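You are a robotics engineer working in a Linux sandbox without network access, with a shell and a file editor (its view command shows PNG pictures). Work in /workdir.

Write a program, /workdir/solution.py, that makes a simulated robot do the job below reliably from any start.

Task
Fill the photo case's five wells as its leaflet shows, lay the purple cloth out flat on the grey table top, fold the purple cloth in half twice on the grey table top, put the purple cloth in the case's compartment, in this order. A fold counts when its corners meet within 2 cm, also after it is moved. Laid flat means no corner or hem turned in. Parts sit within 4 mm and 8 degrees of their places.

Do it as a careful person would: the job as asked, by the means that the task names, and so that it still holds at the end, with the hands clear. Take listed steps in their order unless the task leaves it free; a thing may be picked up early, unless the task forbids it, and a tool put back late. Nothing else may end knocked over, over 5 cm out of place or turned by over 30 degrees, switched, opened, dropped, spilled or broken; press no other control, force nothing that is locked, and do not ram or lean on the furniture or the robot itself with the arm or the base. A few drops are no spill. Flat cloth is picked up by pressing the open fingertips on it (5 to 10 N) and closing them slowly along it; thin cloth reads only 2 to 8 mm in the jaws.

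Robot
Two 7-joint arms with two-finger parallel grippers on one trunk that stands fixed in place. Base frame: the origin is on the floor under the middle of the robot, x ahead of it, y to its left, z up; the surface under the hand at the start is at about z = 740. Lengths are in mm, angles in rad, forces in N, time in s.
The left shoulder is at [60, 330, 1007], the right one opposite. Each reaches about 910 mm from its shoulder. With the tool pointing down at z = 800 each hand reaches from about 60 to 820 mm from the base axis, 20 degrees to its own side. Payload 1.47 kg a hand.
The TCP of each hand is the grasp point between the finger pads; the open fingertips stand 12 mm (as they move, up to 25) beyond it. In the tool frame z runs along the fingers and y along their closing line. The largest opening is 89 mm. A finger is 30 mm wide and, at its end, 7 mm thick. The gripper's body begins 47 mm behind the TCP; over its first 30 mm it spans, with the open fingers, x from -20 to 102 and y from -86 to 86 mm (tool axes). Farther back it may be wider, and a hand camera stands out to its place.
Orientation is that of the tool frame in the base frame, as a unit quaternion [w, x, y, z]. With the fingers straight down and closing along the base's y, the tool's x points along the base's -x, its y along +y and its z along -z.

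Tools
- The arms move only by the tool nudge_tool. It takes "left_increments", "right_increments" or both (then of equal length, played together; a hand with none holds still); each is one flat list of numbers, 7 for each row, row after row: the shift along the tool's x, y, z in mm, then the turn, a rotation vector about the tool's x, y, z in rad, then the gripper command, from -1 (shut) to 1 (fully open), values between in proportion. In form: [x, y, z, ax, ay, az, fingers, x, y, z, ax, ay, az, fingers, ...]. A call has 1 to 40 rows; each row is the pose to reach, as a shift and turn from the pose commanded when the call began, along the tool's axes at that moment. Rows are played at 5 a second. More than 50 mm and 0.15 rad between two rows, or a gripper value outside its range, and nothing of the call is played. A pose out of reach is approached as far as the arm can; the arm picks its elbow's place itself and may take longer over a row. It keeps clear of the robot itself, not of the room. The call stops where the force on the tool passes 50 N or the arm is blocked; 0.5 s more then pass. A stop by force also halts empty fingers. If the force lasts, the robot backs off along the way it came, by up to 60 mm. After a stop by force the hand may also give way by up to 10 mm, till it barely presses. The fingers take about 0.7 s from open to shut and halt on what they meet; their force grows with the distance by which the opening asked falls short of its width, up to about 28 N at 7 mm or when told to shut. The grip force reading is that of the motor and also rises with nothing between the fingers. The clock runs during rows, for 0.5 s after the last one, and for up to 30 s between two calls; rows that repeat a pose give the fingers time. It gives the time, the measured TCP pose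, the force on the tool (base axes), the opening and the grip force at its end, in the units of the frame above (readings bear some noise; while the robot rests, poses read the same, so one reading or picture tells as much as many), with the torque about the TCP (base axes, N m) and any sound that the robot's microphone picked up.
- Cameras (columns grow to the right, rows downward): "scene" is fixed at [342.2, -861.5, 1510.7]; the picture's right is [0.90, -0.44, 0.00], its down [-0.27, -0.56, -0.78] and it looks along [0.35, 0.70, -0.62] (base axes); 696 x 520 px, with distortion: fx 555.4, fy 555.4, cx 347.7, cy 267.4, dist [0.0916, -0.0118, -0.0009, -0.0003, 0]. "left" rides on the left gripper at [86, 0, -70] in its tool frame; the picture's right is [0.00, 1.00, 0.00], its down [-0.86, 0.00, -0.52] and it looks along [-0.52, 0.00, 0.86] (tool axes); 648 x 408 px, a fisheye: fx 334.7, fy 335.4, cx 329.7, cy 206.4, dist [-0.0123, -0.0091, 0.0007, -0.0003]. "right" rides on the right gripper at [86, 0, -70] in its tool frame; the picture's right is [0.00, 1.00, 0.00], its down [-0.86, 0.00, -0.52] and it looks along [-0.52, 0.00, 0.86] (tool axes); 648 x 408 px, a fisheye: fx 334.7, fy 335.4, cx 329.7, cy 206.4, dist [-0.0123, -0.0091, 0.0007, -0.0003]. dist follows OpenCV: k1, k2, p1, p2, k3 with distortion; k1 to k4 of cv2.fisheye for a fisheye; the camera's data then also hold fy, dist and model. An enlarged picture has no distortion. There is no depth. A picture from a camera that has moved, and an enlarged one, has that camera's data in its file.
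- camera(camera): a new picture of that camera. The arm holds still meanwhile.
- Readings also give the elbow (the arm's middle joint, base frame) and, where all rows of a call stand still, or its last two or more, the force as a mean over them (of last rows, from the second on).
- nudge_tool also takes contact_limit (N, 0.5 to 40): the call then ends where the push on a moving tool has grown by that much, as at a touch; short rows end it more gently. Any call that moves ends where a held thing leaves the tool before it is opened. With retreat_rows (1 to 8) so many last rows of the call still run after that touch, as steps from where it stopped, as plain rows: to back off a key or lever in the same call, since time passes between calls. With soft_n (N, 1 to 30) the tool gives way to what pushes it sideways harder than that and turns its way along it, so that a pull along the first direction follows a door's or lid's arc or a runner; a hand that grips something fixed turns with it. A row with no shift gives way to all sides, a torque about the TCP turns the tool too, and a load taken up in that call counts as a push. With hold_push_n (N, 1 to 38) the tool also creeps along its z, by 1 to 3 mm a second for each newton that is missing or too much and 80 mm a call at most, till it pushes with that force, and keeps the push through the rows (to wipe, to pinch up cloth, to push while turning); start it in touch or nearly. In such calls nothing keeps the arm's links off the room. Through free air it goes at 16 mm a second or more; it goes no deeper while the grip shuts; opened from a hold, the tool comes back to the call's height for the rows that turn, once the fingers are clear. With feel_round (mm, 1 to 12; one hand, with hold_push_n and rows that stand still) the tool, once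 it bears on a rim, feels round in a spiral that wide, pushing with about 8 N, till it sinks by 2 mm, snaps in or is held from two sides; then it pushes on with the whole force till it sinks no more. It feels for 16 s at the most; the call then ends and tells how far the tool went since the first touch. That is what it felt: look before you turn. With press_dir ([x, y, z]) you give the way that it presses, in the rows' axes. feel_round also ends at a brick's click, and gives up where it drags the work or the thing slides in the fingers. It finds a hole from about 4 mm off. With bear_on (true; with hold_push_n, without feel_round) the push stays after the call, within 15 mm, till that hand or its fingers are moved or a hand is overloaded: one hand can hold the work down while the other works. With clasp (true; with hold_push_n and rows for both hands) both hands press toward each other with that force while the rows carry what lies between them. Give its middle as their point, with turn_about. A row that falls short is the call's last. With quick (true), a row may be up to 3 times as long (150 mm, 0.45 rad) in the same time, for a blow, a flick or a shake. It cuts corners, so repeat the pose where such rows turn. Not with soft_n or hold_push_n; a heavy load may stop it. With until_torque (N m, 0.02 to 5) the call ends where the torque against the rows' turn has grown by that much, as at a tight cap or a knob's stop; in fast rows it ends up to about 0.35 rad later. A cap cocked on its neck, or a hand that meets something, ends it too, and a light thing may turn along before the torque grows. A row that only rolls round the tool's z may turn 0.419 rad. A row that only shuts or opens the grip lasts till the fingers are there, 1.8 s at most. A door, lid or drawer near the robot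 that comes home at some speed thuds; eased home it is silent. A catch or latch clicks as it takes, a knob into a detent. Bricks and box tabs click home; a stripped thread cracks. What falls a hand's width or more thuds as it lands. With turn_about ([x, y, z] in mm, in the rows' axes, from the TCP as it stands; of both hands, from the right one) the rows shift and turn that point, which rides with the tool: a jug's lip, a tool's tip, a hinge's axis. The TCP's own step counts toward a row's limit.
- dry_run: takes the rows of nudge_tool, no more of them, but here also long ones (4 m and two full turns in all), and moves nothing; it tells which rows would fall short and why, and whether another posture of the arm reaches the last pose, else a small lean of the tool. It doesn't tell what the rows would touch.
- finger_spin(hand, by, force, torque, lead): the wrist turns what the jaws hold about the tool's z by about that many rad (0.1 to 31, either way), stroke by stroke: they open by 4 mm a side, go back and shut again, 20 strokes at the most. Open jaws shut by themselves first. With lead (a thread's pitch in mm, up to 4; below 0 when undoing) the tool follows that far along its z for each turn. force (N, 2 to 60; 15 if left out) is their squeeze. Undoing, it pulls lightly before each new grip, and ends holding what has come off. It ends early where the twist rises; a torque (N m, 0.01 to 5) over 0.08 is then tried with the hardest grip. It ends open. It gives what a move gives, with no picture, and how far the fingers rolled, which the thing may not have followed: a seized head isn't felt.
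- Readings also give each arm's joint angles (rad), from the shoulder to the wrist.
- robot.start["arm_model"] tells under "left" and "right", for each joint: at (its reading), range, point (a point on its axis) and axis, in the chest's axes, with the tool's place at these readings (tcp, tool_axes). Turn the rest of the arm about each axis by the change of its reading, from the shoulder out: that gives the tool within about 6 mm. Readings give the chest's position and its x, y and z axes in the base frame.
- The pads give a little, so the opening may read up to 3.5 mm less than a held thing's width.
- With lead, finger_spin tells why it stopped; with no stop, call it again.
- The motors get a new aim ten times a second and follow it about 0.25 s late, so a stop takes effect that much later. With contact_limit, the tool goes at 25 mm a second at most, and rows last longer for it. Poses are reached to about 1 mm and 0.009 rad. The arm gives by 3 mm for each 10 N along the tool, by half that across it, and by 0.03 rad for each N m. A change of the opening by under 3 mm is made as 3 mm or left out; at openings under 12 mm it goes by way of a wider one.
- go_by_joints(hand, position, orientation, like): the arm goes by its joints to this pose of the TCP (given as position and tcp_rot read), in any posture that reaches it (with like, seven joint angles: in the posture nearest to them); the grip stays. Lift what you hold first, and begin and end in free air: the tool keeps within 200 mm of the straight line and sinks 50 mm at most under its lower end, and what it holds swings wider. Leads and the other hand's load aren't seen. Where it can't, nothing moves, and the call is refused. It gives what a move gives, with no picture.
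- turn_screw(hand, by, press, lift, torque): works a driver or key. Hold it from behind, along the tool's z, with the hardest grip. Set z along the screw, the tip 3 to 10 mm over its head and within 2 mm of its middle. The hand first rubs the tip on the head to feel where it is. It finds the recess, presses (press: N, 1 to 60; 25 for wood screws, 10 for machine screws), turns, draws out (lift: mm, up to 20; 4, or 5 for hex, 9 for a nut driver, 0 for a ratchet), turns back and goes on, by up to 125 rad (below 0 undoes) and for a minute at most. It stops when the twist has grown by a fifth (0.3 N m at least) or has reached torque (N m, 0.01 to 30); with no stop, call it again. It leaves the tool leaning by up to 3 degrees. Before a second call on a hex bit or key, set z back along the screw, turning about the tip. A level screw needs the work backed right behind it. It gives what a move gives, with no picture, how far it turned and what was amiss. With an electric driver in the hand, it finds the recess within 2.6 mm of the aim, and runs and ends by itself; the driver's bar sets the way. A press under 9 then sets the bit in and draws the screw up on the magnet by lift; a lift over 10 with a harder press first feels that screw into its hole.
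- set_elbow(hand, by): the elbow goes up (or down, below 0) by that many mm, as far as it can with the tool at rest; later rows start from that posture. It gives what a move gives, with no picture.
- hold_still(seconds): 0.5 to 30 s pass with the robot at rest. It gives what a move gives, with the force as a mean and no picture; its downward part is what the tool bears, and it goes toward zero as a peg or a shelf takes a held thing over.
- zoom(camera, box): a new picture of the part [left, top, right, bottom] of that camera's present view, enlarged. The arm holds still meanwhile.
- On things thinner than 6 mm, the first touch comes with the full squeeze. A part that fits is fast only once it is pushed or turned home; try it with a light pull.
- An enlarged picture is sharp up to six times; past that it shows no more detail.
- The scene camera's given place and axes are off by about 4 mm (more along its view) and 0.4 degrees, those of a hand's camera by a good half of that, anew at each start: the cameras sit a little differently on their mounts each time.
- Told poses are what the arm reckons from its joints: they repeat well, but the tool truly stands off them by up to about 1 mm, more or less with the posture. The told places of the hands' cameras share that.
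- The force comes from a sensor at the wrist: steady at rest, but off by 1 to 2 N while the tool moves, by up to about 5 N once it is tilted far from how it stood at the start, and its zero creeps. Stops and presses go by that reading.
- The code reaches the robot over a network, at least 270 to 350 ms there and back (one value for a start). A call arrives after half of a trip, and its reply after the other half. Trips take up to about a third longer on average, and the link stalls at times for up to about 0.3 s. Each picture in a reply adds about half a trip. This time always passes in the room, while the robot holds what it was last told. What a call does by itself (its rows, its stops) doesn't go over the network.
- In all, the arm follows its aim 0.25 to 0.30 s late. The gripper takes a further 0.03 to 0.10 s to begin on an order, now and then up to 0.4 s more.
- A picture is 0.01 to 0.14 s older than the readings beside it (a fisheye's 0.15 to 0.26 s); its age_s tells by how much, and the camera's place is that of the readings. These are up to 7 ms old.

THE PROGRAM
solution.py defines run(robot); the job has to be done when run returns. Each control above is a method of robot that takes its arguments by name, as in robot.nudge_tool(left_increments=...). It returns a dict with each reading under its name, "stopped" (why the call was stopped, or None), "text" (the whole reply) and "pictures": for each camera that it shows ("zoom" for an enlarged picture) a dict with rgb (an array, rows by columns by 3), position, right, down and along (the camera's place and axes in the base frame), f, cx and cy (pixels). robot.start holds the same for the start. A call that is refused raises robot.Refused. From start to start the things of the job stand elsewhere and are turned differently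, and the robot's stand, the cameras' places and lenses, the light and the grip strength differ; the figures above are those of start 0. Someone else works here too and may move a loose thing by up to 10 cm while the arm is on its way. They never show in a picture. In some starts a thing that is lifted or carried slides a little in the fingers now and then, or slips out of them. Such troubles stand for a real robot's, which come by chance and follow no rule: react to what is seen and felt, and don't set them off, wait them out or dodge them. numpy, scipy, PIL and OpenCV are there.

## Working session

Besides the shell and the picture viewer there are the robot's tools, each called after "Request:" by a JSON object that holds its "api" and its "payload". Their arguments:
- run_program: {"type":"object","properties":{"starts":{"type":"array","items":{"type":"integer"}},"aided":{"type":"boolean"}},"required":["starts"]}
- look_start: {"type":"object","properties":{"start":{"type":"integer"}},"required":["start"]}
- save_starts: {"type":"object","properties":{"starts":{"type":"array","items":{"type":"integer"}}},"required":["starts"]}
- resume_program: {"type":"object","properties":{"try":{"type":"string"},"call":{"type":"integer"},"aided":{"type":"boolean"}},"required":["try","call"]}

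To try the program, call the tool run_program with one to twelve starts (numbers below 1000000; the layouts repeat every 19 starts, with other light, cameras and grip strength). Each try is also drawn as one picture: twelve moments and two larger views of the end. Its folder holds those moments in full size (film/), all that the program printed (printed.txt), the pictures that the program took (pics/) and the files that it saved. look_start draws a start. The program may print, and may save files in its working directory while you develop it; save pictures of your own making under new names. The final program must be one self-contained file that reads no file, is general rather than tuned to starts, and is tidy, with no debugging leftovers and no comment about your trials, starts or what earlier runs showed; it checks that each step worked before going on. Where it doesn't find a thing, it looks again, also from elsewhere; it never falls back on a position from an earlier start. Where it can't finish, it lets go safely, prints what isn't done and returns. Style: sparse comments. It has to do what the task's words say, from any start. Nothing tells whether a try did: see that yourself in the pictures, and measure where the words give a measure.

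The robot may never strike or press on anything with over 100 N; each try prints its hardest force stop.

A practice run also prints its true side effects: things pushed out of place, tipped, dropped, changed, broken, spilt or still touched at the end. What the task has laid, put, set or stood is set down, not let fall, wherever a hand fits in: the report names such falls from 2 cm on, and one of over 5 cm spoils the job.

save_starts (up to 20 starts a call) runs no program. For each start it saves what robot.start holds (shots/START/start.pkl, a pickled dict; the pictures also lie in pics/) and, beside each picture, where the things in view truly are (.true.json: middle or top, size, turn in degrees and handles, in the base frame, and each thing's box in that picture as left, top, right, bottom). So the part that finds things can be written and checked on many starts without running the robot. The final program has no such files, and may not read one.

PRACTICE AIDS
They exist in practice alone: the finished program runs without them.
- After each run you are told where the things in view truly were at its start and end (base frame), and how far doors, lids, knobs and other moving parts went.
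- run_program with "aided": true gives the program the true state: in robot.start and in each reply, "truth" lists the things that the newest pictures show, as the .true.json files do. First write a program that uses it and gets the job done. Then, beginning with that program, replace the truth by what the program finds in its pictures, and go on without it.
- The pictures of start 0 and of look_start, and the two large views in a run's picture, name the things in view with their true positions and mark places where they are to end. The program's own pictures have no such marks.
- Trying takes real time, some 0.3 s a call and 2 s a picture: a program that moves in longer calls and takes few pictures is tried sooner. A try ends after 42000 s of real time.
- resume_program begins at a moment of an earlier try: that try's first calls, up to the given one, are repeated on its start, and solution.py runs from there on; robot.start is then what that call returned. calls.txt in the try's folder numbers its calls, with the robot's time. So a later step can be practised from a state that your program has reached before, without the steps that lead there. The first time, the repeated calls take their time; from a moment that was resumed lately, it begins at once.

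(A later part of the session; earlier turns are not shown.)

```bash
cd /workdir && cat src/base.py src/motion.py
```

```text
from contextlib import suppress
from functools import cache, cached_property
from itertools import islice, permutations, product

import cv2
import numpy as np
from scipy import ndimage
from scipy.interpolate import BPoly
from scipy.spatial import ConvexHull
from scipy.spatial.transform import Rotation

TABLE_Z = 740.0
UP = np.array([0.0, 0.0, 1.0])
MAX_OPENING = 89.0
CAMERA_IN_TOOL = np.array([86.0, 0.0, -70.0])
CAMERA_PITCH = 31.1
GRIPPER_BODY = np.array([[[-24, -52, -90], [24, 52, -47]], [[-58, -20, -123], [-24, 20, -85]],
                         [[-37, -52, -160], [37, 52, -90]], [[-45, -55, -270], [45, 55, -160]],
                         [[74, -14, -101], [110, 14, -68]]], float)


class GiveUp(Exception):
    """A step cannot be finished."""


# ---------------------------------------------------------------- geometry

def norm(v):
    return float(np.linalg.norm(v))


def unit(v):
    v = np.asarray(v, float)
    return v / np.maximum(np.linalg.norm(v, axis=-1, keepdims=True), 1e-9)


def dot(a, b):
    return (a * b).sum(-1)


def ramp(value, zero, one):
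    return np.clip((value - zero) / (one - zero), 0, 1)


def at(xy, z):
    xy = np.asarray(xy, float)[..., :2]
    return np.concatenate([xy, np.broadcast_to(z, xy.shape[:-1])[..., None]], -1)


def heading(degrees):
    a = np.radians(degrees)
    return np.stack([np.cos(a), np.sin(a)], -1)


def bearing(v):
    return float(np.degrees(np.arctan2(v[1], v[0])))


def wrap(degrees):
    return (degrees + 180.0) % 360.0 - 180.0


def left_of(v):
    return np.array([-v[1], v[0]])


def turn(axis, degrees):
    return Rotation.from_rotvec(unit(axis) * np.radians(degrees)).as_matrix()


def angle_between(a, b):
    return float(np.degrees(np.arccos(np.clip(unit(a) @ unit(b), -1, 1))))


def lattice(low, high, step):
    """Points of a grid, x along its columns."""
    return np.dstack(np.meshgrid(np.arange(low[0], high[0], step), np.arange(low[1], high[1], step))).astype(float)


def tool_axes(yaw, pitch=0.0, roll=0.0):
    """Fingers down, the camera facing `yaw`; pitch swings the fingertips toward that heading."""
    return turn(UP, yaw) @ np.diag([-1.0, 1.0, -1.0]) @ turn([0, 1, 0], -pitch) @ turn([0, 0, 1], roll)


def tip_length(opening):
    """How far the fingertips stand beyond the TCP; the linkage pushes them out as it shuts."""
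    return np.sqrt(55.0 ** 2 - (opening / 2 - 8) ** 2) - 29.5


def finger_blocks(opening):
    """Pads and links as (low corner, high corner) in the tool's axes."""
    blocks = np.array([[[-15.5, 0, -41], [15.5, 7, 0]], [[-8, 7, -41], [8, 14, -12]],
                       [[-15, 0, -65], [15, 21, -41]], [[-8, 15, -100], [8, 50, -60]]]) + [0, opening / 2, tip_length(opening)]
    return [*blocks, *np.sort(blocks * [1, -1, 1], axis=1)]


def skin(blocks, step):
    """Points over the faces of blocks."""
    points = []
    for low, high in blocks:
        grid = np.stack(np.meshgrid(*[np.linspace(a, b, int(np.ceil((b - a) / step)) + 1) for a, b in zip(low, high)]), -1)
        points.append(grid[((grid == low) | (grid == high)).any(-1)])
    return np.vstack(points)


@cache
def gripper_points(opening):
    return np.vstack([skin(finger_blocks(opening), 11), skin(GRIPPER_BODY, 24)])


class Prism:
    """The convex hull of some points on the table, up to a height."""

    def __init__(self, points, top):
        self.sides, self.top = ConvexHull(points).equations, top

    def gap(self, points):
        return (np.asarray(points, float)[..., :2] @ self.sides[:, :2].T + self.sides[:, 2]).max(-1)

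    def distance(self, points):
        side, above = self.gap(points), points[..., 2] - self.top
        return np.hypot(np.maximum(side, 0), np.maximum(above, 0)) + np.minimum(np.maximum(side, above), 0)


class Box(Prism):
    """An upright box standing on the table; `yaw` is the heading of its length."""

    def __init__(self, centre, yaw, length, width, top=TABLE_Z):
        self.centre, self.yaw, self.top = np.array(centre[:2], float), yaw, top
        self.half = np.array([length, width]) / 2
        self.axes = np.array([heading(yaw), heading(yaw + 90)])

    def point(self, local):
        return self.centre + np.asarray(local, float) @ self.axes

    def local(self, points):
        return (np.asarray(points, float)[..., :2] - self.centre) @ self.axes.T

    def corners(self):
        return self.point(self.half * [[1, 1], [-1, 1], [-1, -1], [1, -1]])

    def outline(self, per_side=16):
        corners, steps = self.corners(), np.arange(per_side)[:, None, None] / per_side
        return (corners + steps * (np.roll(corners, -1, 0) - corners)).reshape(-1, 2)

    def gap(self, points):
        """Distance from the footprint, negative inside it."""
        over = np.abs(self.local(points)) - self.half
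        return np.linalg.norm(np.maximum(over, 0), axis=-1) + np.minimum(over.max(-1), 0)


# ---------------------------------------------------------------- cameras

class View:
    """A picture with its camera model."""

    def __init__(self, picture, tool=None, mount=None, cast=(0, 0, 0)):
        self.rgb = np.ascontiguousarray(picture["rgb"], np.uint8)
        self.size = np.array(self.rgb.shape[1::-1])
        self.cast = cast
        self.told_origin = np.array(picture["position"], float)
        axes = np.array([picture["right"], picture["down"], picture["along"]], float).T
        u, _, vt = np.linalg.svd(axes)
        self.told_axes = u @ vt
        self.focal = np.array([picture["f"], picture.get("fy", picture["f"])], float)
        self.centre = np.array([picture["cx"], picture["cy"]], float)
        self.model = picture.get("model")
        self.dist = np.array(picture.get("dist", np.zeros(5)), float)
        self.tool = tool
        self.remount(mount)

    def remount(self, mount):
        self.origin, self.axes = self.told_origin, self.told_axes
        if mount is not None and self.tool is not None:
            tool_rot = self.tool[1]
            self.origin = self.told_origin + tool_rot @ mount[:3]
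            self.axes = Rotation.from_rotvec(tool_rot @ mount[3:] / 1000).as_matrix() @ self.told_axes

    @cached_property
    def raw_tone(self):
        red, green, blue = cv2.split(np.log((cv2.GaussianBlur(self.rgb.astype(np.float32), (0, 0), 0.8) + 8) / 160))
        tone = cv2.merge([red - green, green - blue, (red + green + blue) / 3])
        for block in [*finger_blocks(self.tool[2]), GRIPPER_BODY[0]] if self.tool else []:
            points = self.tool[0] + skin([block + [[-1], [1]]], 15) @ self.tool[1].T
            hull = cv2.convexHull(np.int32(np.clip(self.project(points), -9999, 9999)))
            cv2.fillConvexPoly(tone, hull, (np.nan,) * 3)
        return tone

    def tone_at(self, pixels):
        """Logs of red over green, green over blue and brightness; NaN outside the picture and on the gripper."""
        flat = np.asarray(pixels, np.float32).reshape(-1, 2)
        rows = np.zeros((len(flat) // 1024 + 1, 1024, 2), np.float32)
        rows.reshape(-1, 2)[:len(flat)] = np.clip(flat, -9, 9999)
        tone = cv2.remap(self.raw_tone, rows, None, cv2.INTER_LINEAR, borderValue=(np.nan,) * 3)
        return tone.reshape(-1, 3)[:len(flat)].reshape(np.shape(pixels)[:-1] + (3,)) - np.float32(self.cast)

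    def tone(self, points):
        return self.tone_at(self.project(points))

    def _spread(self, theta):
        k, t2 = self.dist, theta * theta
        return 1 + t2 * (k[0] + t2 * (k[1] + t2 * (k[2] + t2 * k[3])))

    def _distort(self, xy):
        k1, k2, p1, p2, k3 = self.dist
        x, y = xy[..., 0], xy[..., 1]
        r2 = np.minimum(x * x + y * y, 1.5)
        gain = 1 + r2 * (k1 + r2 * (k2 + r2 * k3))
        return np.stack([x * gain + 2 * p1 * x * y + p2 * (r2 + 2 * x * x),
                         y * gain + p1 * (r2 + 2 * y * y) + 2 * p2 * x * y], -1)

    def project(self, points):
        local = (np.asarray(points, float) - self.origin) @ self.axes
        if self.model == "fisheye":
            radius = np.maximum(np.hypot(local[..., 0], local[..., 1]), 1e-9)
            theta = np.minimum(np.arctan2(radius, local[..., 2]), 1.6)
            xy = local[..., :2] * (theta * self._spread(theta) / radius)[..., None]
        else:
            xy = local[..., :2] / np.maximum(local[..., 2:], 1e-3)
            if self.model is not None:
                xy = self._distort(xy)
        return xy * self.focal + self.centre

    def rays(self, pixels):
        seen = (np.asarray(pixels, float) - self.centre) / self.focal
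        if self.model == "fisheye":
            radius = np.maximum(np.linalg.norm(seen, axis=-1, keepdims=True), 1e-9)
            theta = radius
            for _ in range(8):
                theta = radius / self._spread(theta)
            local = np.concatenate([seen / radius * np.sin(theta), np.cos(theta)], -1)
        else:
            xy = seen
            if self.model is not None:
                for _ in range(8):
                    xy = xy + seen - self._distort(xy)
            local = np.concatenate([xy, np.ones_like(xy[..., :1])], -1)
        world = local @ self.axes.T
        return world / np.linalg.norm(world, axis=-1, keepdims=True)

    def on_plane(self, pixels, z):
        ray = self.rays(pixels)
        return self.origin + ray * (z - self.origin[2]) / np.minimum(ray[..., 2:], -1e-3)


def largest_blob(mask):
    labels, count = ndimage.label(mask)
    return labels == 1 + np.argmax(np.bincount(labels.ravel())[1:]) if count else mask > 0


def disc(radius):
    return cv2.getStructuringElement(cv2.MORPH_ELLIPSE, (2 * radius + 1, 2 * radius + 1))


# ---------------------------------------------------------------- motion

UPPER_ARM, FOREARM, WRIST = (52.5, 293.0), (77.5, 342.5), (76.0, 246.0)
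TOOL_BALLS = np.array([[0, 0, 5, 18], [0, 35, -55, 30], [0, -35, -55, 30], [0, 25, -120, 42], [0, -25, -120, 42], [-35, 0, -104, 22],
                       [92, 0, -85, 24], [55, 0, -95, 22], [0, 0, -180, 55], [0, 0, -240, 55]], float)


class Posture:
    """An arm with its elbow straight up, for one pose of the tool or a stack of them."""

    def __init__(self, hand, position, rot):
        self.shoulder, self.position, self.rot = hand.shoulder, np.asarray(position, float), rot
        upper, fore, along = np.hypot(*UPPER_ARM), np.hypot(*FOREARM), rot[..., 2]
        back = self.position - WRIST[1] * along - hand.shoulder
        hinge = unit(np.cross(UP, back))
        for _ in range(6):
            self.wrist = back + WRIST[0] * unit(np.cross(hinge, along))
            out, length = unit(at(self.wrist, 0)), np.linalg.norm(self.wrist, axis=-1)
            slope = np.arccos(self.wrist[..., 2] / length)
            lift, drop = (np.arccos(np.clip((a * a + length ** 2 - b * b) / (2 * a * length), -1, 1))
                          for a, b in ((upper, fore), (fore, upper)))
            tilt = slope + drop + np.arctan2(*FOREARM)
            self.forearm = at(out * np.sin(tilt)[..., None], np.cos(tilt))
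            before, hinge = hinge, unit(np.cross(self.forearm, along))
        self.elbow = upper * at(out * np.sin(slope - lift)[..., None], np.cos(slope - lift))
        level, lean = np.cross(UP, out), slope - lift - np.arctan2(*UPPER_ARM)
        twist = np.arctan2(dot(np.cross(level, hinge), self.forearm), dot(level, hinge))
        bend = np.arccos(np.clip(dot(self.forearm, along), -1, 1))
        self.roll = np.arctan2(-dot(hinge, rot[..., 0]), -dot(hinge, rot[..., 1]))
        self.joints = np.stack([hand.sense * np.arctan2(out[..., 1], out[..., 0]), lean, 0 * lean, tilt - lean,
                                hand.sense * twist, bend, hand.sense * self.roll], -1)
        # Radians to spare before a joint's end or a singularity.
        self.ease = np.min([2.9 - np.abs(self.roll), bend - 0.2, 2.45 - bend, 1.9 - np.abs(twist),
                            tilt - lean - 0.75, 3.12 - tilt + lean, 100 * dot(before, hinge) - 99], axis=0)

    @cached_property
    def balls(self):
        """Rows of centre and radius that cover the arm: the gripper first, the upper arm last."""
        arm = [(self.wrist - reach * self.forearm, 60) for reach in range(0, 301, 60)]
        arm += [(self.elbow * share, 75) for share in (1, 0.66, 0.33, 0)]
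        return np.vstack([np.c_[self.position + TOOL_BALLS[:, :3] @ self.rot.T, TOOL_BALLS[:, 3]],
                          [np.r_[self.shoulder + centre, radius] for centre, radius in arm]])


def ball_gap(first, second):
    return float((np.linalg.norm(first[:, None, :3] - second[:, :3], axis=2) - first[:, 3:] - second[:, 3]).min())


class Hand:
    def __init__(self, side, start):
        self.side = side
        model = start["arm_model"][side]
        self.shoulder, self.sense = np.add(model["point"][0], start["chest position"]), np.sign(model["axis"][0][2])
        self.mount, self.cast = np.zeros(6), np.zeros(3)
        self.lens = start["pictures"][side]
        self.read(start)
        self.opening = self.width

    def read(self, reply):
        w, x, y, z = reply[self.side + "_tcp_rot"]
        self.rot = Rotation.from_quat([x, y, z, w]).as_matrix()
        self.pos = np.array(reply[self.side + "_position"], float)
        self.force = np.array(reply[self.side + "_ft_force"], float)
        self.width = float(reply[self.side + "_width"])
        self.elbow = np.array(reply[self.side + "_elbow"], float) - self.shoulder
        self.joints = np.array(reply[self.side + "_joint angles"], float)
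        self.roll = self.sense * self.joints[6]

    def reaches(self, position, rot, spare=0.0):
        return Posture(self, position, rot).ease > spare

    def viewpoint(self):
        """The camera as it stands now, for aiming; it holds no present picture."""
        axes = self.rot @ turn([0, 1, 0], -CAMERA_PITCH)
        return View(dict(self.lens, position=self.pos + self.rot @ CAMERA_IN_TOOL,
                         right=axes[:, 1], down=-axes[:, 0], along=axes[:, 2]))

    def view(self, picture):
        return View(picture, (self.pos, self.rot, self.width), self.mount, self.cast)

    def yaw(self):
        return bearing(self.rot[:, 1]) - 90

    def twist(self):
        """The present yaw, counted from the arm's own bearing and kept off the wrist's stop."""
        return np.clip((self.yaw() - bearing(self.pos - self.shoulder)) % 360, 60, 300)

    def fingertips(self):
        return self.pos + tip_length(20) * self.rot[:, 2]

    def rest(self):
        return self.shoulder + [330, 40, 20], tool_axes(self.twist()), None

    def vantage(self, target, distance, yaw, pitch=0, off=22):
        """A pose near that yaw in which the camera sees the target, `off` degrees from the fingers' line."""
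        axis = at(left_of(self.shoulder - target), 0)
        for lean, swerve in sorted(product((0, 15, 30, 45), range(-180, 180, 20)), key=lambda way: 3 * way[0] + abs(way[1])):
            rot = turn(axis, lean) @ tool_axes(yaw + swerve, pitch)
            position = target - rot @ (CAMERA_IN_TOOL + distance * turn([0, 1, 0], -off)[:, 2])
            if self.reaches(position, rot):
                return position, rot
        raise GiveUp(f"the {self.side} hand cannot get a view of {np.round(target)}")

    def turn_between(self, roll_now, rot_from, position, rot_to):
        """Split a turn into a swing of the tool's z and the roll that stays off the wrist's stop."""
        axis = np.cross(rot_from[:, 2], rot_to[:, 2])
        swing = unit(axis) * np.arctan2(norm(axis), rot_from[:, 2] @ rot_to[:, 2])
        swung = Rotation.from_rotvec(swing).as_matrix() @ rot_from
        roll = np.arctan2(rot_to[:, 0] @ swung[:, 1], rot_to[:, 0] @ swung[:, 0])
        if abs(roll) > 0.15:
            roll += 2 * np.pi * np.round((Posture(self, position, rot_to).roll - roll_now - roll) / (2 * np.pi))
        return swing, roll, roll_now + roll


class Robot:
    """Moves and pictures in the base frame."""

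    def __init__(self, api):
        self.api = api
        self.left, self.right = self.hands = Hand("left", api.start), Hand("right", api.start)
        self.stopped = None
        self.fell_short = False

    def note(self, reply):
        self.left.read(reply)
        self.right.read(reply)
        self.stopped = reply["stopped"]
        self.fell_short = "out of reach" in reply["text"]

    def play(self, tracks, **options):
        """Play rows of (position, axes, opening) per hand; False if a call was cut short."""
        count = len(next(iter(tracks.values())))
        first = 0
        while first < count:
            rows, last = {hand: [] for hand in tracks}, first
            while last < min(count, first + 40):
                steps = {hand: np.r_[hand.rot.T @ (track[last][0] - hand.pos),
                                     Rotation.from_matrix(hand.rot.T @ track[last][1]).as_rotvec(),
                                     np.clip(2 * track[last][2] / MAX_OPENING - 1, -1, 1)]
                         for hand, track in tracks.items()}
                if max(norm(step[3:6]) for step in steps.values()) > 2.9:
                    break
                for hand, step in steps.items():
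                    rows[hand] += np.round(step, 5).tolist()
                    hand.opening = tracks[hand][last][2]
                last += 1
            self.note(self.api.nudge_tool(**{h.side + "_increments": r for h, r in rows.items()}, **options))
            if self.stopped or self.fell_short:
                return False
            first = last
        return True

    def rows(self, paths, speed=240.0, spin=0.72):
        """Rows that take hands together through waypoints (position, axes, opening); None keeps a value."""
        tracks = {hand: [] for hand in paths}
        state = {hand: (hand.pos, hand.rot, hand.opening, hand.roll) for hand in paths}
        for index in range(len(next(iter(paths.values())))):
            legs, count = {}, 1
            for hand, path in paths.items():
                pos, rot, opening, wrist = state[hand]
                goal = [old if new is None else new for old, new in zip(state[hand], path[index])]
                shift = np.asarray(goal[0], float) - pos
                swing, roll, wrist = hand.turn_between(wrist, rot, pos + shift, goal[1])
                legs[hand] = (pos, shift, rot, swing, roll, opening, goal[2] - opening)
                state[hand] = (pos + shift, goal[1], goal[2], wrist)
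                count = max(count, int(np.ceil(5 * max(norm(shift) / speed, np.hypot(norm(swing), roll) / spin))))
            for hand, (pos, shift, rot, swing, roll, opening, spread) in legs.items():
                for s in np.arange(1, count + 1) / count:
                    axes = Rotation.from_rotvec(swing * s).as_matrix() @ rot @ turn(UP, np.degrees(roll * s))
                    tracks[hand].append((pos + shift * s, axes, opening + spread * s))
        return tracks

    def follow(self, paths, speed=240.0, settle=1, **options):
        return self.play({hand: track + track[-1:] * settle for hand, track in self.rows(paths, speed).items()}, **options)

    def rearrange(self, goals):
        """Take hands to their goals and an idle one to rest, in the order that keeps the arms apart."""
        def nearest(paths):
            balls = [[Posture(hand, *row[:2]).balls for row in track] for hand, track in self.rows(paths).items()]
            return round(min(30, *map(ball_gap, *balls)) / 3)

        stay, goals = (None, None, None), {hand: goals.get(hand) or hand.rest() for hand in self.hands}
        orders = [{hand: [goals[hand]] for hand in self.hands}]
        orders += [{first: [goals[first], stay], second: [stay, goals[second]]} for first, second in (self.hands, self.hands[::-1])]
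        self.follow(max(orders, key=nearest))
        return all(norm(hand.pos - goal[0]) < 10 for hand, goal in goals.items())

    def move(self, hand, position=None, rot=None, opening=None, **options):
        return self.follow({hand: [(position, rot, opening)]}, **options)

    def travel(self, hand, position, rot, opening=None, floor=TABLE_Z + 130):
        """Go there by way of a height at which the hand clears what is on the table."""
        path = [(at(hand.pos, floor), None, None)] if hand.pos[2] < floor - 1 else []
        if position[2] < floor:
            path.append((at(position, floor), rot, opening))
        return self.follow({hand: path + [(position, rot, opening)]})

    def untangle(self, hand):
        """In free air, bring an elbow that has drifted round back to the top."""
        upright = Posture(hand, hand.pos, hand.rot)
        if norm(hand.elbow - upright.elbow) > 110 or abs(hand.joints[2]) > 1.3:
            x, y, z, w = Rotation.from_matrix(hand.rot).as_quat()
            with suppress(self.api.Refused):
                self.note(self.api.go_by_joints(hand=hand.side, position=hand.pos.tolist(),
                                                orientation=[w, x, y, z], like=upright.joints.tolist()))

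    def grip(self, hands, opening, rows=1, settle=1, **options):
        tracks = {hand: [(hand.pos, hand.rot, hand.opening + (opening - hand.opening) * min(1, i / rows))
                         for i in range(1, rows + settle + 1)] for hand in hands}
        return self.play(tracks, **options)

    def look(self, hand=None):
        name = hand.side if hand else "scene"
        picture = self.api.camera(camera=name)["pictures"][name]
        return hand.view(picture) if hand else View(picture)

    def zoom(self, hand, centre, radius):
        """An enlarged picture of the ball of that radius round `centre`."""
        aim = hand.viewpoint()
        pixels, size = aim.project(centre + radius * heading(np.arange(0, 360, 45)) @ aim.axes[:, :2].T), aim.size
        low = np.clip(pixels.min(0), 0, size - 40)
        box = np.r_[low, np.clip(pixels.max(0), low + 39, size - 1)]
        picture = self.api.zoom(camera=hand.side, box=np.round(box).tolist())["pictures"]["zoom"]
        return hand.view(picture)
```

```bash
cd /workdir && cat src/roomsee.py src/room.py
```

```text
# ---------------------------------------------------------------- colours and edges

def near(value, middle, half_width):
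    return ramp(np.abs(value - middle), 1.5 * half_width, 0.5 * half_width)


COLOURS = {
    "orange": lambda rg, gb, light: ramp(rg + gb, 0.58, 0.7) * ramp(rg, 0.08, 0.16),
    "wood": lambda rg, gb, light: near(rg, 0.17, 0.08) * near(gb, 0.29, 0.13),
    "foam": lambda rg, gb, light: near(rg, 0, 0.08) * near(gb, -0.05, 0.08) * ramp(light, -0.15, -0.4),
    "purple": lambda rg, gb, light: ramp(gb, -0.12, -0.28) * ramp(rg, 0.02, 0.1),
    "green": lambda rg, gb, light: ramp(rg, -0.15, -0.35) * ramp(gb, 0.08, 0.22),
    "yellow": lambda rg, gb, light: ramp(gb - 2.2 * rg, -0.02, 0.15) * ramp(gb, 0.25, 0.5) * ramp(rg, -0.1, 0),
    "blue": lambda rg, gb, light: ramp(rg + gb, -0.06, -0.3) * ramp(rg, 0.0, -0.08),
    "black": lambda rg, gb, light: ramp(light, -0.45, -0.8) * ramp(rg - gb, 0.45, 0.3),
    "white": lambda rg, gb, light: near(rg, 0.02, 0.08) * near(gb, 0.03, 0.12) * ramp(light, -0.2, 0.3),
    "cream": lambda rg, gb, light: near(rg, 0.04, 0.09) * near(gb, 0.08, 0.12) * ramp(light, -0.7, -0.1),
}


def likeness(tone, colour):
    """From 0 to 1; a half where the picture shows nothing."""
    return np.nan_to_num(COLOURS[colour](*np.moveaxis(tone, -1, 0)), nan=0.5)


def find_edges(view, points, outward, reach, contrast):
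    """Pixels of the best edge within `reach` mm of each point, its normal in mm per pixel, and its sharpness."""
    pixels = view.project(points)
    tangent = view.project(points + outward) - pixels
    scale = view.focal[0] / np.linalg.norm(points - view.origin, axis=1)
    normals = unit(tangent)
    steps = np.linspace(-1, 1, 31)
    offsets = np.maximum(reach * scale, 3)[:, None] * steps
    probes = pixels[:, None] + normals[:, None] * offsets[..., None]
    gap = normals[:, None] * np.maximum(offsets[:, -1] / 12, 1.2)[:, None, None]
    strength = np.nan_to_num(contrast(view.tone_at(probes - gap) - view.tone_at(probes + gap))) * (1 - 0.5 * steps ** 2)
    best, rows = np.clip(strength.argmax(1), 1, 29), np.arange(len(points))
    before, peak, after = (strength[rows, best + k] for k in (-1, 0, 1))
    fine = np.clip((before - after) / np.minimum(2 * (before - 2 * peak + after), -1e-9), -1, 1)
    found = pixels + normals * (offsets[rows, best] + fine * offsets[:, 16])[:, None]
    return found, normals / scale[:, None], ramp(peak, 0.02, 0.1), np.isfinite(view.tone_at(pixels)[:, 0])


def any_step(change):
    return np.linalg.norm(change, axis=-1)


def darker_inside(change):
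    return -change[..., 2]


def warmer_inside(change):
    return change[..., 0] + change[..., 1]


def fit_edges(views, outline, guess, reaches, contrast, slack=None):
    """Fit `outline(values, view) -> points, outward` to the pictures; also gives the share of it that was seen."""
    values = guess = np.array(guess, float)
    slack = np.full(len(guess), 1e3) if slack is None else np.array(slack, float)

    def misses(trial):
        shapes = [outline(trial, view)[0] for view in views]
        return np.concatenate([((view.project(shape) - found) * normals).sum(1)
                               for view, shape, (found, normals, _, _) in zip(views, shapes, edges)])

    for reach in reaches:
        edges = [find_edges(view, *outline(values, view), reach, contrast) for view in views]
        sharp, shown = (np.concatenate([edge[k] for edge in edges]) for k in (2, 3))
        miss, step = misses(values), np.zeros(len(values))
        slopes = np.array([misses(values + nudge) - miss for nudge in np.eye(len(values)) / 100]).T * 100
        for _ in range(8):
            trusted = slopes.T * sharp ** 2 / (1 + ((miss + slopes @ step) / (reach / 4)) ** 2)
            step = -np.linalg.solve(trusted @ slopes + np.diag(slack ** -2), trusted @ miss + (values - guess) / slack ** 2)
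        values = values + step
    return values, float(sharp @ (np.abs(misses(values)) < 0.4 * reaches[-1]) / max(shown.sum(), len(shown) / 3))


# ---------------------------------------------------------------- seeing the room

TABLE_SIZE = (797.0, 920.0)
CASE_SIZE, CASE_TOP, CASE_FLOOR = (336.0, 216.0), TABLE_Z + 26, TABLE_Z + 5
COMPARTMENT_AT, COMPARTMENT_SIZE = (56.0, 0.0), (216.0, 208.0)
FOAM_AT, FOAM_SIZE, WELL_DEPTH = (-108.0, 0.0), (112.0, 208.0), 14.0
CASE_BLOCKS = [((-110, 0), (116, 216)), ((166, 0), (4, 216)), ((0, 106), (336, 4)), ((0, -106), (336, 4))]
BOARD_SIZE, BOARD_TOP = (320.0, 80.0), TABLE_Z + 9
FIELD = (np.array([120.0, -760.0]), np.array([1000.0, 640.0]))


def colour_cast(view):
    """The tint of the grey table top, the commonest in the middle of the work space."""
    tone = view.tone(at(lattice((380, -350), (750, 350), 5), TABLE_Z)).reshape(-1, 3) + view.cast
    tint = tone[np.abs(tone).max(1) < 0.4, :2]
    middle = np.median(tint, axis=0)
    return np.r_[np.median(tint[np.abs(tint - middle).max(1) < 0.06], axis=0), 0]


def find_table(left_view, right_view):
    grid = lattice(*FIELD, 2)
    left, right = (view.tone(at(grid, TABLE_Z)) for view in (left_view, right_view))
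    xs, ys = grid[0, :, 0], grid[:, 0, 1]
    light = np.median(np.nan_to_num(np.where(ys[:, None] > 0, left[..., 2], right[..., 2]))[np.abs(ys) < 330], axis=0)
    rise = np.exp(ndimage.minimum_filter1d(light, 13, origin=-6)[3:]) - np.exp(light[:-3])
    front = xs[np.argmax(rise * (xs[:-3] < 480))] + 3
    strip = (xs > front + 10) & (xs < front + 480)
    wood = np.median(likeness(right[:, strip], "wood"), axis=1)
    light = np.median(np.nan_to_num(left[:, strip, 2]), axis=1)
    seam = ndimage.uniform_filter1d(wood, 61, origin=30) * (wood - np.roll(wood, -4))
    brink = np.roll(np.abs(light - np.roll(light, -4)), -int(TABLE_SIZE[1] / 2))
    side = ys[np.argmax((seam + np.minimum(brink, 0.3)) * (ys < -300))] + 4
    return Box([front + TABLE_SIZE[0] / 2, side + TABLE_SIZE[1] / 2], 0, *TABLE_SIZE)


def match_box(view, table, z, size, panels):
    """The best place on the table for a box with panels (colour, middle, size, weight), and its score."""
    step, half = 5.0, 5.0 * np.ceil(np.hypot(*size) / 10 + 3)
    low, high = table.centre - table.half, table.centre + table.half - [200, 0]
    grid, stencil = lattice(low - half, high + half, step), lattice((-half, -half), (half + 1, half + 1), step)
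    tone, on_table = view.tone(at(grid, z)), table.gap(grid) < 0
    fields = {colour: np.float32(np.where(on_table, 2 * likeness(tone, colour) - 1, -1)) for colour, *_ in panels}
    best = (-np.inf,)
    for yaw in range(-180, 180, 3):
        box, score = Box([0, 0], yaw, *size), 0
        for colour, middle, extent, weight in panels:
            cover = np.float32(ramp(Box(box.point(middle), yaw, *extent).gap(stencil), step / 2, -step / 2))
            score = score + weight * cv2.matchTemplate(fields[colour], cover, cv2.TM_CCORR) / cover.sum()
        row, column = np.unravel_index(score.argmax(), score.shape)
        if score[row, column] > best[0]:
            best = (score[row, column], Box(grid[row, column] + half, yaw, *size, z))
    return best


def refine_box(views, box, reaches):
    def outline(values, view):
        moved = Box(values[:2], values[2], *2 * box.half)
        return at(moved.outline(24), box.top), at(np.tile(heading(values[2] + np.arange(90, 361, 90)), (24, 1)), 0)

    values, seen = fit_edges(views, outline, [*box.centre, box.yaw], reaches, warmer_inside)
    return Box(values[:2], values[2], *2 * box.half, box.top), seen


def find_case(view, table):
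    score, case = match_box(view, table, CASE_TOP, CASE_SIZE,
                            [("orange", (58, 0), (220, 216), 0.7), ("foam", FOAM_AT, FOAM_SIZE, 0.3)])
    return refine_box([view], case, (14, 7, 4))[0] if score > 0.35 else None


def find_board(view, table):
    score, board = match_box(view, table, BOARD_TOP, BOARD_SIZE, [("wood", (0, 0), BOARD_SIZE, 1.0)])
    return refine_box([view], board, (10, 5))[0] if score > -0.2 else None


def find_leaflet(view, table, known):
    """The printed stand at the back: the largest stretch of busy pattern there."""
    grid = lattice(table.centre - table.half + [350, 15], table.centre + table.half - [90, 15], 3)
    light = view.tone(at(grid, TABLE_Z))[..., 2]
    busy = ndimage.maximum_filter(np.nan_to_num(light, nan=-9), 5) - ndimage.minimum_filter(np.nan_to_num(light, nan=9), 5) > 0.22
    for thing in known:
        busy &= thing.gap(grid) > 25
    blob = largest_blob(busy)
    return Prism(grid[blob], TABLE_Z + 270) if blob.sum() > 600 else None


def find_heap(views, table):
    grid = lattice(*FIELD, 3)
    purple = np.any([likeness(view.tone(at(grid, TABLE_Z + 15)), "purple") > 0.6 for view in views], axis=0)
    blob = largest_blob(purple & (table.gap(grid) < 30))
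    return grid[blob] if blob.sum() > 200 else None


def ring(centre, radius, count=48):
    outward = at(heading(np.arange(count) * 360 / count), 0)
    return centre + radius * outward, outward


def find_wells(view, foam):
    """Rows of x, y, radius for the five dark circles in the foam, the widest first."""
    local = lattice(-foam.half, foam.half, 1)
    light = np.nan_to_num(view.tone(at(foam.point(local), CASE_TOP))[..., 2], nan=-0.5)
    slopes = [np.clip(ndimage.gaussian_filter(light, 1, order=order), -0.06, 0.06) for order in ((0, 1), (1, 0))]
    radii, stencil = np.arange(10, 31, 1.0), lattice((-33, -33), (34, 34), 1)
    scores = []
    for radius in radii:
        band = ramp(np.abs(np.linalg.norm(stencil, axis=2) - radius), 1.2, 0)
        scores.append(sum(cv2.filter2D(slope, -1, band * unit(stencil)[..., k] / band.sum(), borderType=cv2.BORDER_CONSTANT)
                          for k, slope in enumerate(slopes)))
    scores, wells = np.array(scores), []
    for _ in range(5):
        size, row, column = np.unravel_index(scores.argmax(), scores.shape)
        if scores[size, row, column] < 0.025:
            return None
        wells.append([*foam.point(local[row, column]), radii[size]])
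        scores[:, np.linalg.norm(local - local[row, column], axis=2) < radii[size] + 14] = 0
    return np.array(sorted(wells, key=lambda well: -well[2]))


def refine_well(view, xy, radius):
    """Where the well is in this picture, or None if it is not near `xy`."""
    xy, seen = fit_edges([view], lambda values, _: ring(at(values, CASE_TOP), radius), xy, (6, 3, 1.5, 1), darker_inside)
    return xy if seen > 0.6 else None


def calibrate(views, wells):
    """The camera's true seat on the hand and the wells' true places, from pictures at several turns and heights."""
    def outline(values, view):
        view.remount(values[:6])
        rings = [ring(at(xy, CASE_TOP), radius) for xy, radius in zip(values[6:].reshape(-1, 2), wells[:, 2])]
        return [np.vstack(column) for column in zip(*rings)]

    guess = np.r_[np.zeros(6), wells[:, :2].ravel()]
    values, seen = fit_edges(views, outline, guess, (10, 5, 2, 1), darker_inside, [4] * 6 + [100] * 2 * len(wells))
    return values[:6], values[6:].reshape(-1, 2), seen


# ---------------------------------------------------------------- what stands where

WELL_PLAY = 1.0


class Room:
    def __init__(self, robot):
        self.robot = robot
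        self.table = self.case = self.board = self.leaflet = self.heap = None
        self.cloth = None
        self.wells, self.parts = {}, {}

    def survey(self):
        robot, left, right = self.robot, self.robot.left, self.robot.right
        for x, y in ((480, -230), (420, -160), (550, -300)):
            robot.follow({left: [(*left.vantage(at([x, y + 490], TABLE_Z), 590, 90, -18), MAX_OPENING)],
                          right: [(*right.vantage(at([x, y], TABLE_Z), 590, 270, -26, 26), MAX_OPENING)]})
            views = [robot.look(left), robot.look(right)]
            for hand, view in zip((left, right), views):
                hand.cast = view.cast = colour_cast(view)
            self.table = find_table(*views)
            if self.take_in(views):
                return
        raise GiveUp("the case was not found")

    def take_in(self, views):
        case, heap = find_case(views[-1], self.table), find_heap(views, self.table)
        if heap is not None:
            self.cloth, self.heap = heap.mean(0), Prism(heap, TABLE_Z + 55)
        if case is not None:
            self.case, self.board = case, find_board(views[-1], self.table)
            known = [thing for thing in (self.case, self.board, self.heap) if thing]
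            self.leaflet = find_leaflet(views[-1], self.table, known) or self.leaflet
            say("  room", self.table.centre, case.centre, case.yaw, self.cloth)
        return case is not None

    def look_for_case(self):
        robot, hand = self.robot, self.robot.right
        for yaw in (270, 180, 90):
            target = at(np.minimum(self.case.centre, [550, -180]), TABLE_Z)
            robot.travel(hand, *hand.vantage(target, 560, yaw, -24, 24))
            if self.take_in([robot.look(hand)]):
                return
        raise GiveUp("the case was not found")

    def check_case(self, view):
        """Look for the case anew unless the picture shows it where it was."""
        case = find_case(view, self.table)
        if case is None or np.abs(case.corners() - self.case.corners()).max() > 15:
            self.robot.rearrange({})
            self.look_for_case()

    def compartment(self):
        return Box(self.case.point(COMPARTMENT_AT), self.case.yaw, *COMPARTMENT_SIZE)

    def foam(self):
        return Box(self.case.point(FOAM_AT), self.case.yaw, *FOAM_SIZE)

    def well_view(self, yaw, distance=290, along=0):
        hand, target = self.robot.right, at(self.case.point(np.add(FOAM_AT, [0, along])), CASE_TOP)
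        yaw += bearing(target - hand.shoulder)
        self.robot.travel(hand, *hand.vantage(target, distance, yaw, -12 if distance > 250 else 0, 20))
        return self.robot.zoom(hand, target, 0.42 * distance)

    def measure_wells(self):
        """Find the wells, give each its part by width, and learn how the right camera sits."""
        kinds = sorted(KINDS, key=lambda kind: -kind.radius)
        views = [self.well_view(-70)]
        wells = find_wells(views[0], self.foam())
        if wells is None or np.abs(wells[:, 2] - [kind.radius + WELL_PLAY for kind in kinds]).max() > 2:
            return False
        wells[:, 2] = [kind.radius + WELL_PLAY for kind in kinds]
        views += [self.well_view(*pose) for pose in ((-70, 180, -50), (-160,), (-250,), (-250, 180, 50))]
        mount, places, seen = calibrate(views, wells)
        say("  calibrated", mount, seen * 100)
        if seen > 0.8:
            self.robot.right.mount = mount
            self.wells = dict(zip(kinds, self.case.local(places)))
        return seen > 0.8

    def well(self, kind):
        return self.case.point(self.wells[kind])

    def ground(self, xy):
        if self.case.gap(xy) < 0:
            return CASE_FLOOR if self.compartment().gap(xy) < 0 else CASE_TOP
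        return BOARD_TOP if self.board and self.board.gap(xy) < 0 else TABLE_Z

    def look_for_parts(self, kinds, attempt):
        """Note roughly where those parts are; each attempt looks from another place."""
        robot, hand = self.robot, self.robot.right
        corner = self.table.centre - self.table.half
        shift, yaw = (((240, 220), 270), ((240, 260), 180), ((200, 180), 90), ((300, 420), 270))[attempt % 4]
        robot.travel(hand, *hand.vantage(at(corner + shift, TABLE_Z), 480, yaw, -15, 20), MAX_OPENING)
        robot.untangle(hand)
        view = robot.look(hand)
        self.parts = {kind: part for kind, part in self.parts.items() if kind not in kinds}

        def allowed(grid):
            free = self.table.gap(grid) < (15 if attempt < 2 else 90)
            if self.leaflet:
                free &= self.leaflet.gap(grid) > 20
            return free & (self.case.gap(grid) > 0) if attempt == 0 else free

        for part in spot_parts(view, kinds, allowed, self.ground):
            apart = all(norm((part.centre - other.centre)[:2]) > 24 for other in self.parts.values())
            if apart and part.kind not in self.parts and part.score > 0.15:
                self.parts[part.kind] = part
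                say("  spotted", part.kind.name, part.centre, part.tilt, part.score * 100)

    def furniture(self):
        return [thing for thing in (self.case, self.board, self.leaflet) if thing]

    def obstacles(self):
        case = self.case
        walls = [Box(case.point(middle), case.yaw, *size, CASE_TOP) for middle, size in CASE_BLOCKS]
        neighbour = Box(self.table.centre - [0, TABLE_SIZE[1] + 10], 0, *TABLE_SIZE, TABLE_Z + 70)
        stand = [Box(hand.shoulder, 0, 150, 150, hand.shoulder[2] + 80) for hand in self.robot.hands]
        return walls + self.furniture()[1:] + stand + [neighbour, Box([0, 0], 0, 380, 940, TABLE_Z + 20)]

    def clearance(self, hand, position, rot, opening, skip=None):
        """How far the gripper and the wrist stay from what stands on the table, and from its top but for the fingertips."""
        things = self.obstacles() + [part for kind, part in self.parts.items() if kind is not skip]
        local = gripper_points(round(opening))
        points = np.vstack([position + local @ rot.T, hand.shoulder + Posture(hand, position, rot).wrist])
        height = points[:, 2] - TABLE_Z + np.r_[np.where(local[:, 2] > -20, 12, 0), 0]
        gaps = np.min([height] + [thing.distance(points) for thing in things], axis=0)
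        return float(min(gaps[:-1].min(), gaps[-1] - 75))
```

```bash
cd /workdir && cat src/clothsee.py src/clothplan.py
```

```text
# ---------------------------------------------------------------- seeing the cloth

CLOTH_SIDE = 340.0


def fit_line(points):
    middle = points.mean(0)
    return middle, np.linalg.svd(points - middle, full_matrices=False)[2][0]


def crossing(first, second):
    steps = np.linalg.lstsq(np.array([first[1], -second[1]]).T, second[0] - first[0], rcond=None)[0]
    return first[0] + steps[0] * first[1]


class Tip:
    """A point of the cloth's outline that juts out; `flaw` is near 0 for a crisp right angle."""

    def __init__(self, outline, index):
        self.index = index
        around = np.take(outline, np.arange(index - 35, index + 36), axis=0, mode="wrap")
        lines = fit_line(around[:26]), fit_line(around[-26:])
        self.sides = [line[1] * np.sign(line[1] @ (line[0] - outline[index])) for line in lines]
        self.angle = angle_between(*self.sides)
        self.xy = around[27 + np.argmin(around[27:44] @ sum(self.sides))]
        self.blunt = min(norm(crossing(*lines) - self.xy), 40.0)
        self.corner = crossing(*lines) if self.blunt < 12 else self.xy
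        self.flaw = max(self.blunt - 4, 0) / 10 + min(max(abs(self.angle - 90) - 6, 0) / 15, 3)


class Silhouette:
    """The cloth as seen from above, on the plane at height z; its outline runs counter-clockwise in 2 mm steps."""

    def __init__(self, view, middle, z):
        grid = lattice(middle - 340, middle + 340, 1)
        self.view, self.low, self.z = view, grid[0, 0], z
        purple = np.uint8(likeness(view.tone(at(grid, z)), "purple") > 0.7)
        self.mask = np.uint8(ndimage.binary_fill_holes(largest_blob(cv2.morphologyEx(purple, cv2.MORPH_CLOSE, disc(3)))))
        self.share = self.mask.sum() / CLOTH_SIDE ** 2
        if self.share < 0.03:
            return
        self.centre = grid[self.mask > 0].mean(0)
        self.depths = cv2.distanceTransform(self.mask, cv2.DIST_L2, 5) - cv2.distanceTransform(1 - self.mask, cv2.DIST_L2, 5)
        contour = max(cv2.findContours(self.mask, cv2.RETR_EXTERNAL, cv2.CHAIN_APPROX_NONE)[0], key=len)
        contour = ndimage.gaussian_filter1d(contour[:, 0] + self.low, 1.0, axis=0, mode="wrap")
        length = np.r_[0, np.cumsum(np.linalg.norm(np.diff(contour, axis=0), axis=1))]
        self.outline = np.stack([np.interp(np.arange(length[-1], 0, -2.0), length, column) for column in contour.T], -1)
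        back, ahead = (np.roll(self.outline, k, 0) - self.outline for k in (20, -20))
        inner = np.arctan2(ahead[:, 0] * back[:, 1] - ahead[:, 1] * back[:, 0], dot(ahead, back)) % (2 * np.pi)
        sharpest = inner == ndimage.minimum_filter1d(inner, 41, mode="wrap")
        self.tips = [Tip(self.outline, i) for i in np.flatnonzero(sharpest & (inner < np.radians(145)))]

    def depth(self, points):
        """How far inside the outline the points lie."""
        column, row = np.moveaxis(np.clip(np.round(np.asarray(points)[..., :2] - self.low).astype(int), 0, 679), -1, 0)
        return self.depths[row, column]

    def bulge(self, first, second):
        """How far the outline strays from the straight line on its way from one tip to the other."""
        arc = np.roll(self.outline, -first.index, 0)[:(second.index - first.index) % len(self.outline)]
        return np.abs((first.corner - arc) @ left_of(unit(second.corner - first.corner))).max()

    @cached_property
    def edges(self):
        """Start and end of the four straight sides that fit the outline, counter-clockwise."""
        corners = cv2.boxPoints(cv2.minAreaRect(np.float32(self.outline))).astype(float)
        for _ in range(2):
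            marks = np.linspace(corners, np.roll(corners, -1, 0), 31, axis=1)[:, 3:-3]
            lines = [fit_line(side) for side in self.outline[np.linalg.norm(marks[:, :, None] - self.outline, axis=3).argmin(2)]]
            corners = np.array([crossing(lines[k - 1], lines[k]) for k in range(4)])
        return np.stack([corners, np.roll(corners, -1, 0)], 1)

    def is_oblong(self, short, long, waves, blunt):
        """Whether the sides' lengths lie in these ranges, with the outline and the corners that near to them."""
        lengths = np.sort([length_of(edge) for edge in self.edges])
        depths = self.depth(np.linspace(self.edges[:, 0], self.edges[:, 1], 31))
        say("  oblong", lengths, np.abs(depths[4:-4]).max(), depths.max(), depths.min())
        return (short[0] < lengths[0] and lengths[1] < short[1] and long[0] < lengths[2] and lengths[3] < long[1]
                and max(depths.max(), -depths[4:-4].min()) < waves and depths.min() > -blunt)

    def inside_middle(self, edge, inset):
        """The point that far in from the middle of an edge."""
        along = unit(edge[1] - edge[0])
        return edge.mean(0) + (inset - self.depth(edge.mean(0) + np.outer(range(-25, 26, 5), along)).mean()) * left_of(along)

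    def matches(self, view, xy):
        """Whether the picture still shows this outline round that point."""
        grid = lattice(xy[:2] - 130, xy[:2] + 130, 3)
        tone, depth = view.tone(at(grid, self.z)), self.depth(grid)
        telling = np.isfinite(tone[..., 0]) & (np.abs(depth) > 8) & (np.abs(depth) < 22)
        wrong = ((likeness(tone, "purple") > 0.5) != (depth > 0)) & telling
        say("  match", wrong.sum(), telling.sum())
        return wrong.sum() <= 0.1 * telling.sum()


def length_of(edge):
    return norm(edge[1] - edge[0])


def facing(edge):
    return bearing(edge[1] - edge[0]) - 90


# ---------------------------------------------------------------- planning the cloth's ways

LEANS = np.array([(0, 90), *product((10, 20, 32, 45, 58), range(0, 360, 30))])
LEAN_AXES = np.array([turn(at(heading(way), 0), angle) @ tool_axes(0) for angle, way in LEANS])
BOTH_TIPS_LEVEL = (LEANS[:, 1] % 180 == 90) & (LEANS[:, 0] < 40)
HOVER = 70.0


def excess(value, scale):
    return (np.maximum(value, 0) / scale) ** 2


class Grasp:
    """One pinch, or two side by side, by which the cloth is drawn along the heading `ahead`."""

    def __init__(self, ahead, opening, hands, spots, flips):
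        self.ahead, self.opening, self.hands, self.flips = ahead, opening, hands, flips
        self.start = [(tip, closing + flip) for (tip, closing), flip in zip(spots, flips)]
        tips = np.array([tip[:2] for tip, _ in spots])
        self.middle, self.span = tips.mean(0), norm(tips[0] - tips[-1])
        self.sides = tuple(np.sign((tips - self.middle) @ heading(ahead + 90)))

    def frame(self, middle, ahead, height, span):
        """Each hand's fingertip point and yaw."""
        return [(at(middle + side * span / 2 * heading(ahead + 90), TABLE_Z + height), ahead + flip)
                for side, flip in zip(self.sides, self.flips)]


class Sheet:
    """Cloth that hangs by `hang` from pinches `span` apart, and is laid by drawing it over the table."""

    def __init__(self, span, hang, run_up, end_height):
        self.span, self.hang, self.run_up, self.end_height = span, hang, run_up, end_height
        self.run, self.top = hang + run_up, hang + 22

    def carry(self, grasp, middle, ahead, end, goal, span):
        swing = wrap(goal - ahead)
        steps = np.linspace(0, 1, int(abs(swing) / 25) + 2)[1:]
        return [grasp.frame(middle + s * (end - self.run * heading(goal) - middle), ahead + s * swing, self.top, span) for s in steps]

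    def lay(self, grasp, end, goal):
        profile = ((self.run - 48, self.hang - 23, 4), (self.hang - 30, self.hang - 35, 4), (36, 36, 1), (0, self.end_height, 0))
        return [grasp.frame(end - back * heading(goal), goal, height, self.span - slack) for back, height, slack in profile]


class Planner:
    def __init__(self, robot, room):
        self.robot, self.room = robot, room

    def grasps(self, ahead, opening, spots):
        """Every way to give the spots (place, closing direction) to the hands."""
        spots = [(at(xy, self.room.ground(xy)), closing) for xy, closing in spots]
        if max(self.room.table.gap(tip) for tip, _ in spots) > -8:
            return []
        return [Grasp(ahead, opening, hands, spots, flips) for hands in permutations(self.robot.hands, len(spots))
                for flips in product((90, -90), repeat=len(spots))]

    def leans(self, hand, tip, yaw, opening, before):
        """The cheapest postures that put the fingertips there and follow on from the one before."""
        rots = turn(UP, yaw) @ LEAN_AXES
        positions = tip + 14 * np.abs(rots[:, 2:, 0]) * UP - tip_length(opening) * rots[..., 2]
        stack = Posture(hand, positions, rots)
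        good, costs = stack.ease > 0, excess(LEANS[:, 0], 65) + excess(0.15 - stack.ease, 0.4)
        if tip[2] < TABLE_Z + 30:
            good &= BOTH_TIPS_LEVEL & hand.reaches(positions + HOVER * UP, rots)
            costs += LEANS[:, 0] / 40
        if before:
            good &= np.abs(stack.roll - before.roll) < 2.2
            costs += 2 * (1 - rots[..., 2] @ before.rot[:, 2])
        for k in sorted(np.flatnonzero(good), key=costs.__getitem__)[:24]:
            if self.room.clearance(hand, positions[k] + 6 * UP, rots[k], opening) > 4:
                yield costs[k], Posture(hand, positions[k], rots[k])

    def steer(self, grasp, frames, holding=False):
        """The cost of passing the frames and each hand's poses on the way, or None."""
        total, route = 0.0, {hand: [] for hand in grasp.hands}
        postures = [Posture(hand, hand.pos, hand.rot) if holding else None for hand in grasp.hands]
        for frame in frames:
            for breadth in (1, 16):
                choices = [list(islice(self.leans(hand, tip, yaw, 30 if before else grasp.opening, before), breadth))
                           for hand, (tip, yaw), before in zip(grasp.hands, frame, postures)]
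                ranked = sorted(product(*choices), key=lambda pair: sum(cost for cost, _ in pair))
                best = next((pair for pair in ranked if len(pair) == 1 or ball_gap(pair[0][1].balls, pair[1][1].balls) > 4), None)
                if best:
                    break
            else:
                return None
            total, postures = total + sum(cost for cost, _ in best), [posture for _, posture in best]
            for hand, posture in zip(grasp.hands, postures):
                route[hand].append((posture.position, posture.rot, None))
        return total, route

    def sites(self, sheet, grasp, lure):
        """For each heading, the best places for the pinches to end: (cost, middle, heading)."""
        room, found = self.room, []
        grid = lattice((230, -250), (860, 480), 5)[:, ::3].reshape(-1, 2)
        for goal in range(0, 360, 15):
            ahead, across = heading(goal), heading(goal + 90)
            if sum(side * across @ unit(hand.shoulder[:2]) for hand, side in zip(grasp.hands, grasp.sides)) < -0.8:
                continue
            lying, swept = (Box((16 - back) / 2 * ahead, goal, back + 16, max(sheet.span + 42, 170))
                            for back in (sheet.hang + 16, sheet.run))
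            ends = grid[room.table.gap(grid[:, None] + lying.corners()).max(1) < 12]
            spare = [np.min([thing.gap(ends[:, None] + box.outline(4)).min(1) for thing in room.furniture()]
                            + [box.gap(np.vstack([room.case.corners(), room.case.centre]) - ends[:, None]).min(1)], axis=0) for box in (lying, swept)]
            costs = (excess(room.table.gap(ends[:, None] + lying.corners()).max(1) + 22, 18)
                     + excess(32 - spare[0], 22) + excess(8 - spare[0], 4) + excess(15 - spare[1], 30)
                     + excess(room.table.gap(ends - sheet.run * ahead) + 20, 70)
                     + lure(ends + lying.centre, goal))
            for hand, side in zip(grasp.hands, grasp.sides):
                for back, reach, scale in ((0, 680, 70), (sheet.run, 700 - 0.3 * sheet.top, 140)):
                    distance = np.linalg.norm(ends + side * sheet.span / 2 * across - back * ahead - hand.shoulder[:2], axis=1)
                    costs += excess(distance - reach, scale) + excess(255 - distance, 40)
            for _ in range(2 if len(ends) else 0):
                best = costs.argmin()
                found.append((costs[best], ends[best], goal))
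                costs[np.linalg.norm(ends - ends[best], axis=1) < 45] = np.inf
        return [site for site in found if site[0] < 40]

    def best_way(self, grasps, sheet, lure, frames, holding=False):
        """Of the grasps (cost, grasp) and all sites, the cheapest that the arms can do: (grasp, end, heading, route)."""
        sites, ranked = {}, []
        for cost, grasp in grasps:
            first = (0,) if holding else self.steer(grasp, [grasp.start])
            if first:
                key = frozenset(zip(grasp.hands, grasp.sides))
                if key not in sites:
                    sites[key] = self.sites(sheet, grasp, lure)
                ranked += [(cost + first[0] + price + excess(abs(wrap(goal - grasp.ahead)), 90), grasp, end, goal)
                           for price, end, goal in sites[key]]
        best, solved = (np.inf, None), 0
        for cost, grasp, end, goal in sorted(ranked, key=lambda way: way[0])[:200]:
            if cost > best[0] or solved > 14:
                break
            steered = self.steer(grasp, frames(grasp, end, goal), holding)
            if steered:
                best, solved = min(best, (cost + steered[0], (grasp, end, goal, steered[1])), key=lambda way: way[0]), solved + 1
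        if best[1]:
            say("  way", best[0], [(h.side[0], t.round().tolist()[:2], round(y)) for h, (t, y) in zip(best[1][0].hands, best[1][0].start)], round(best[1][0].ahead), "->", best[1][1], best[1][2], [[round(angle_between(p[1][:, 2], -UP)) for p in r] for r in best[1][3].values()])
        return best[1]
```

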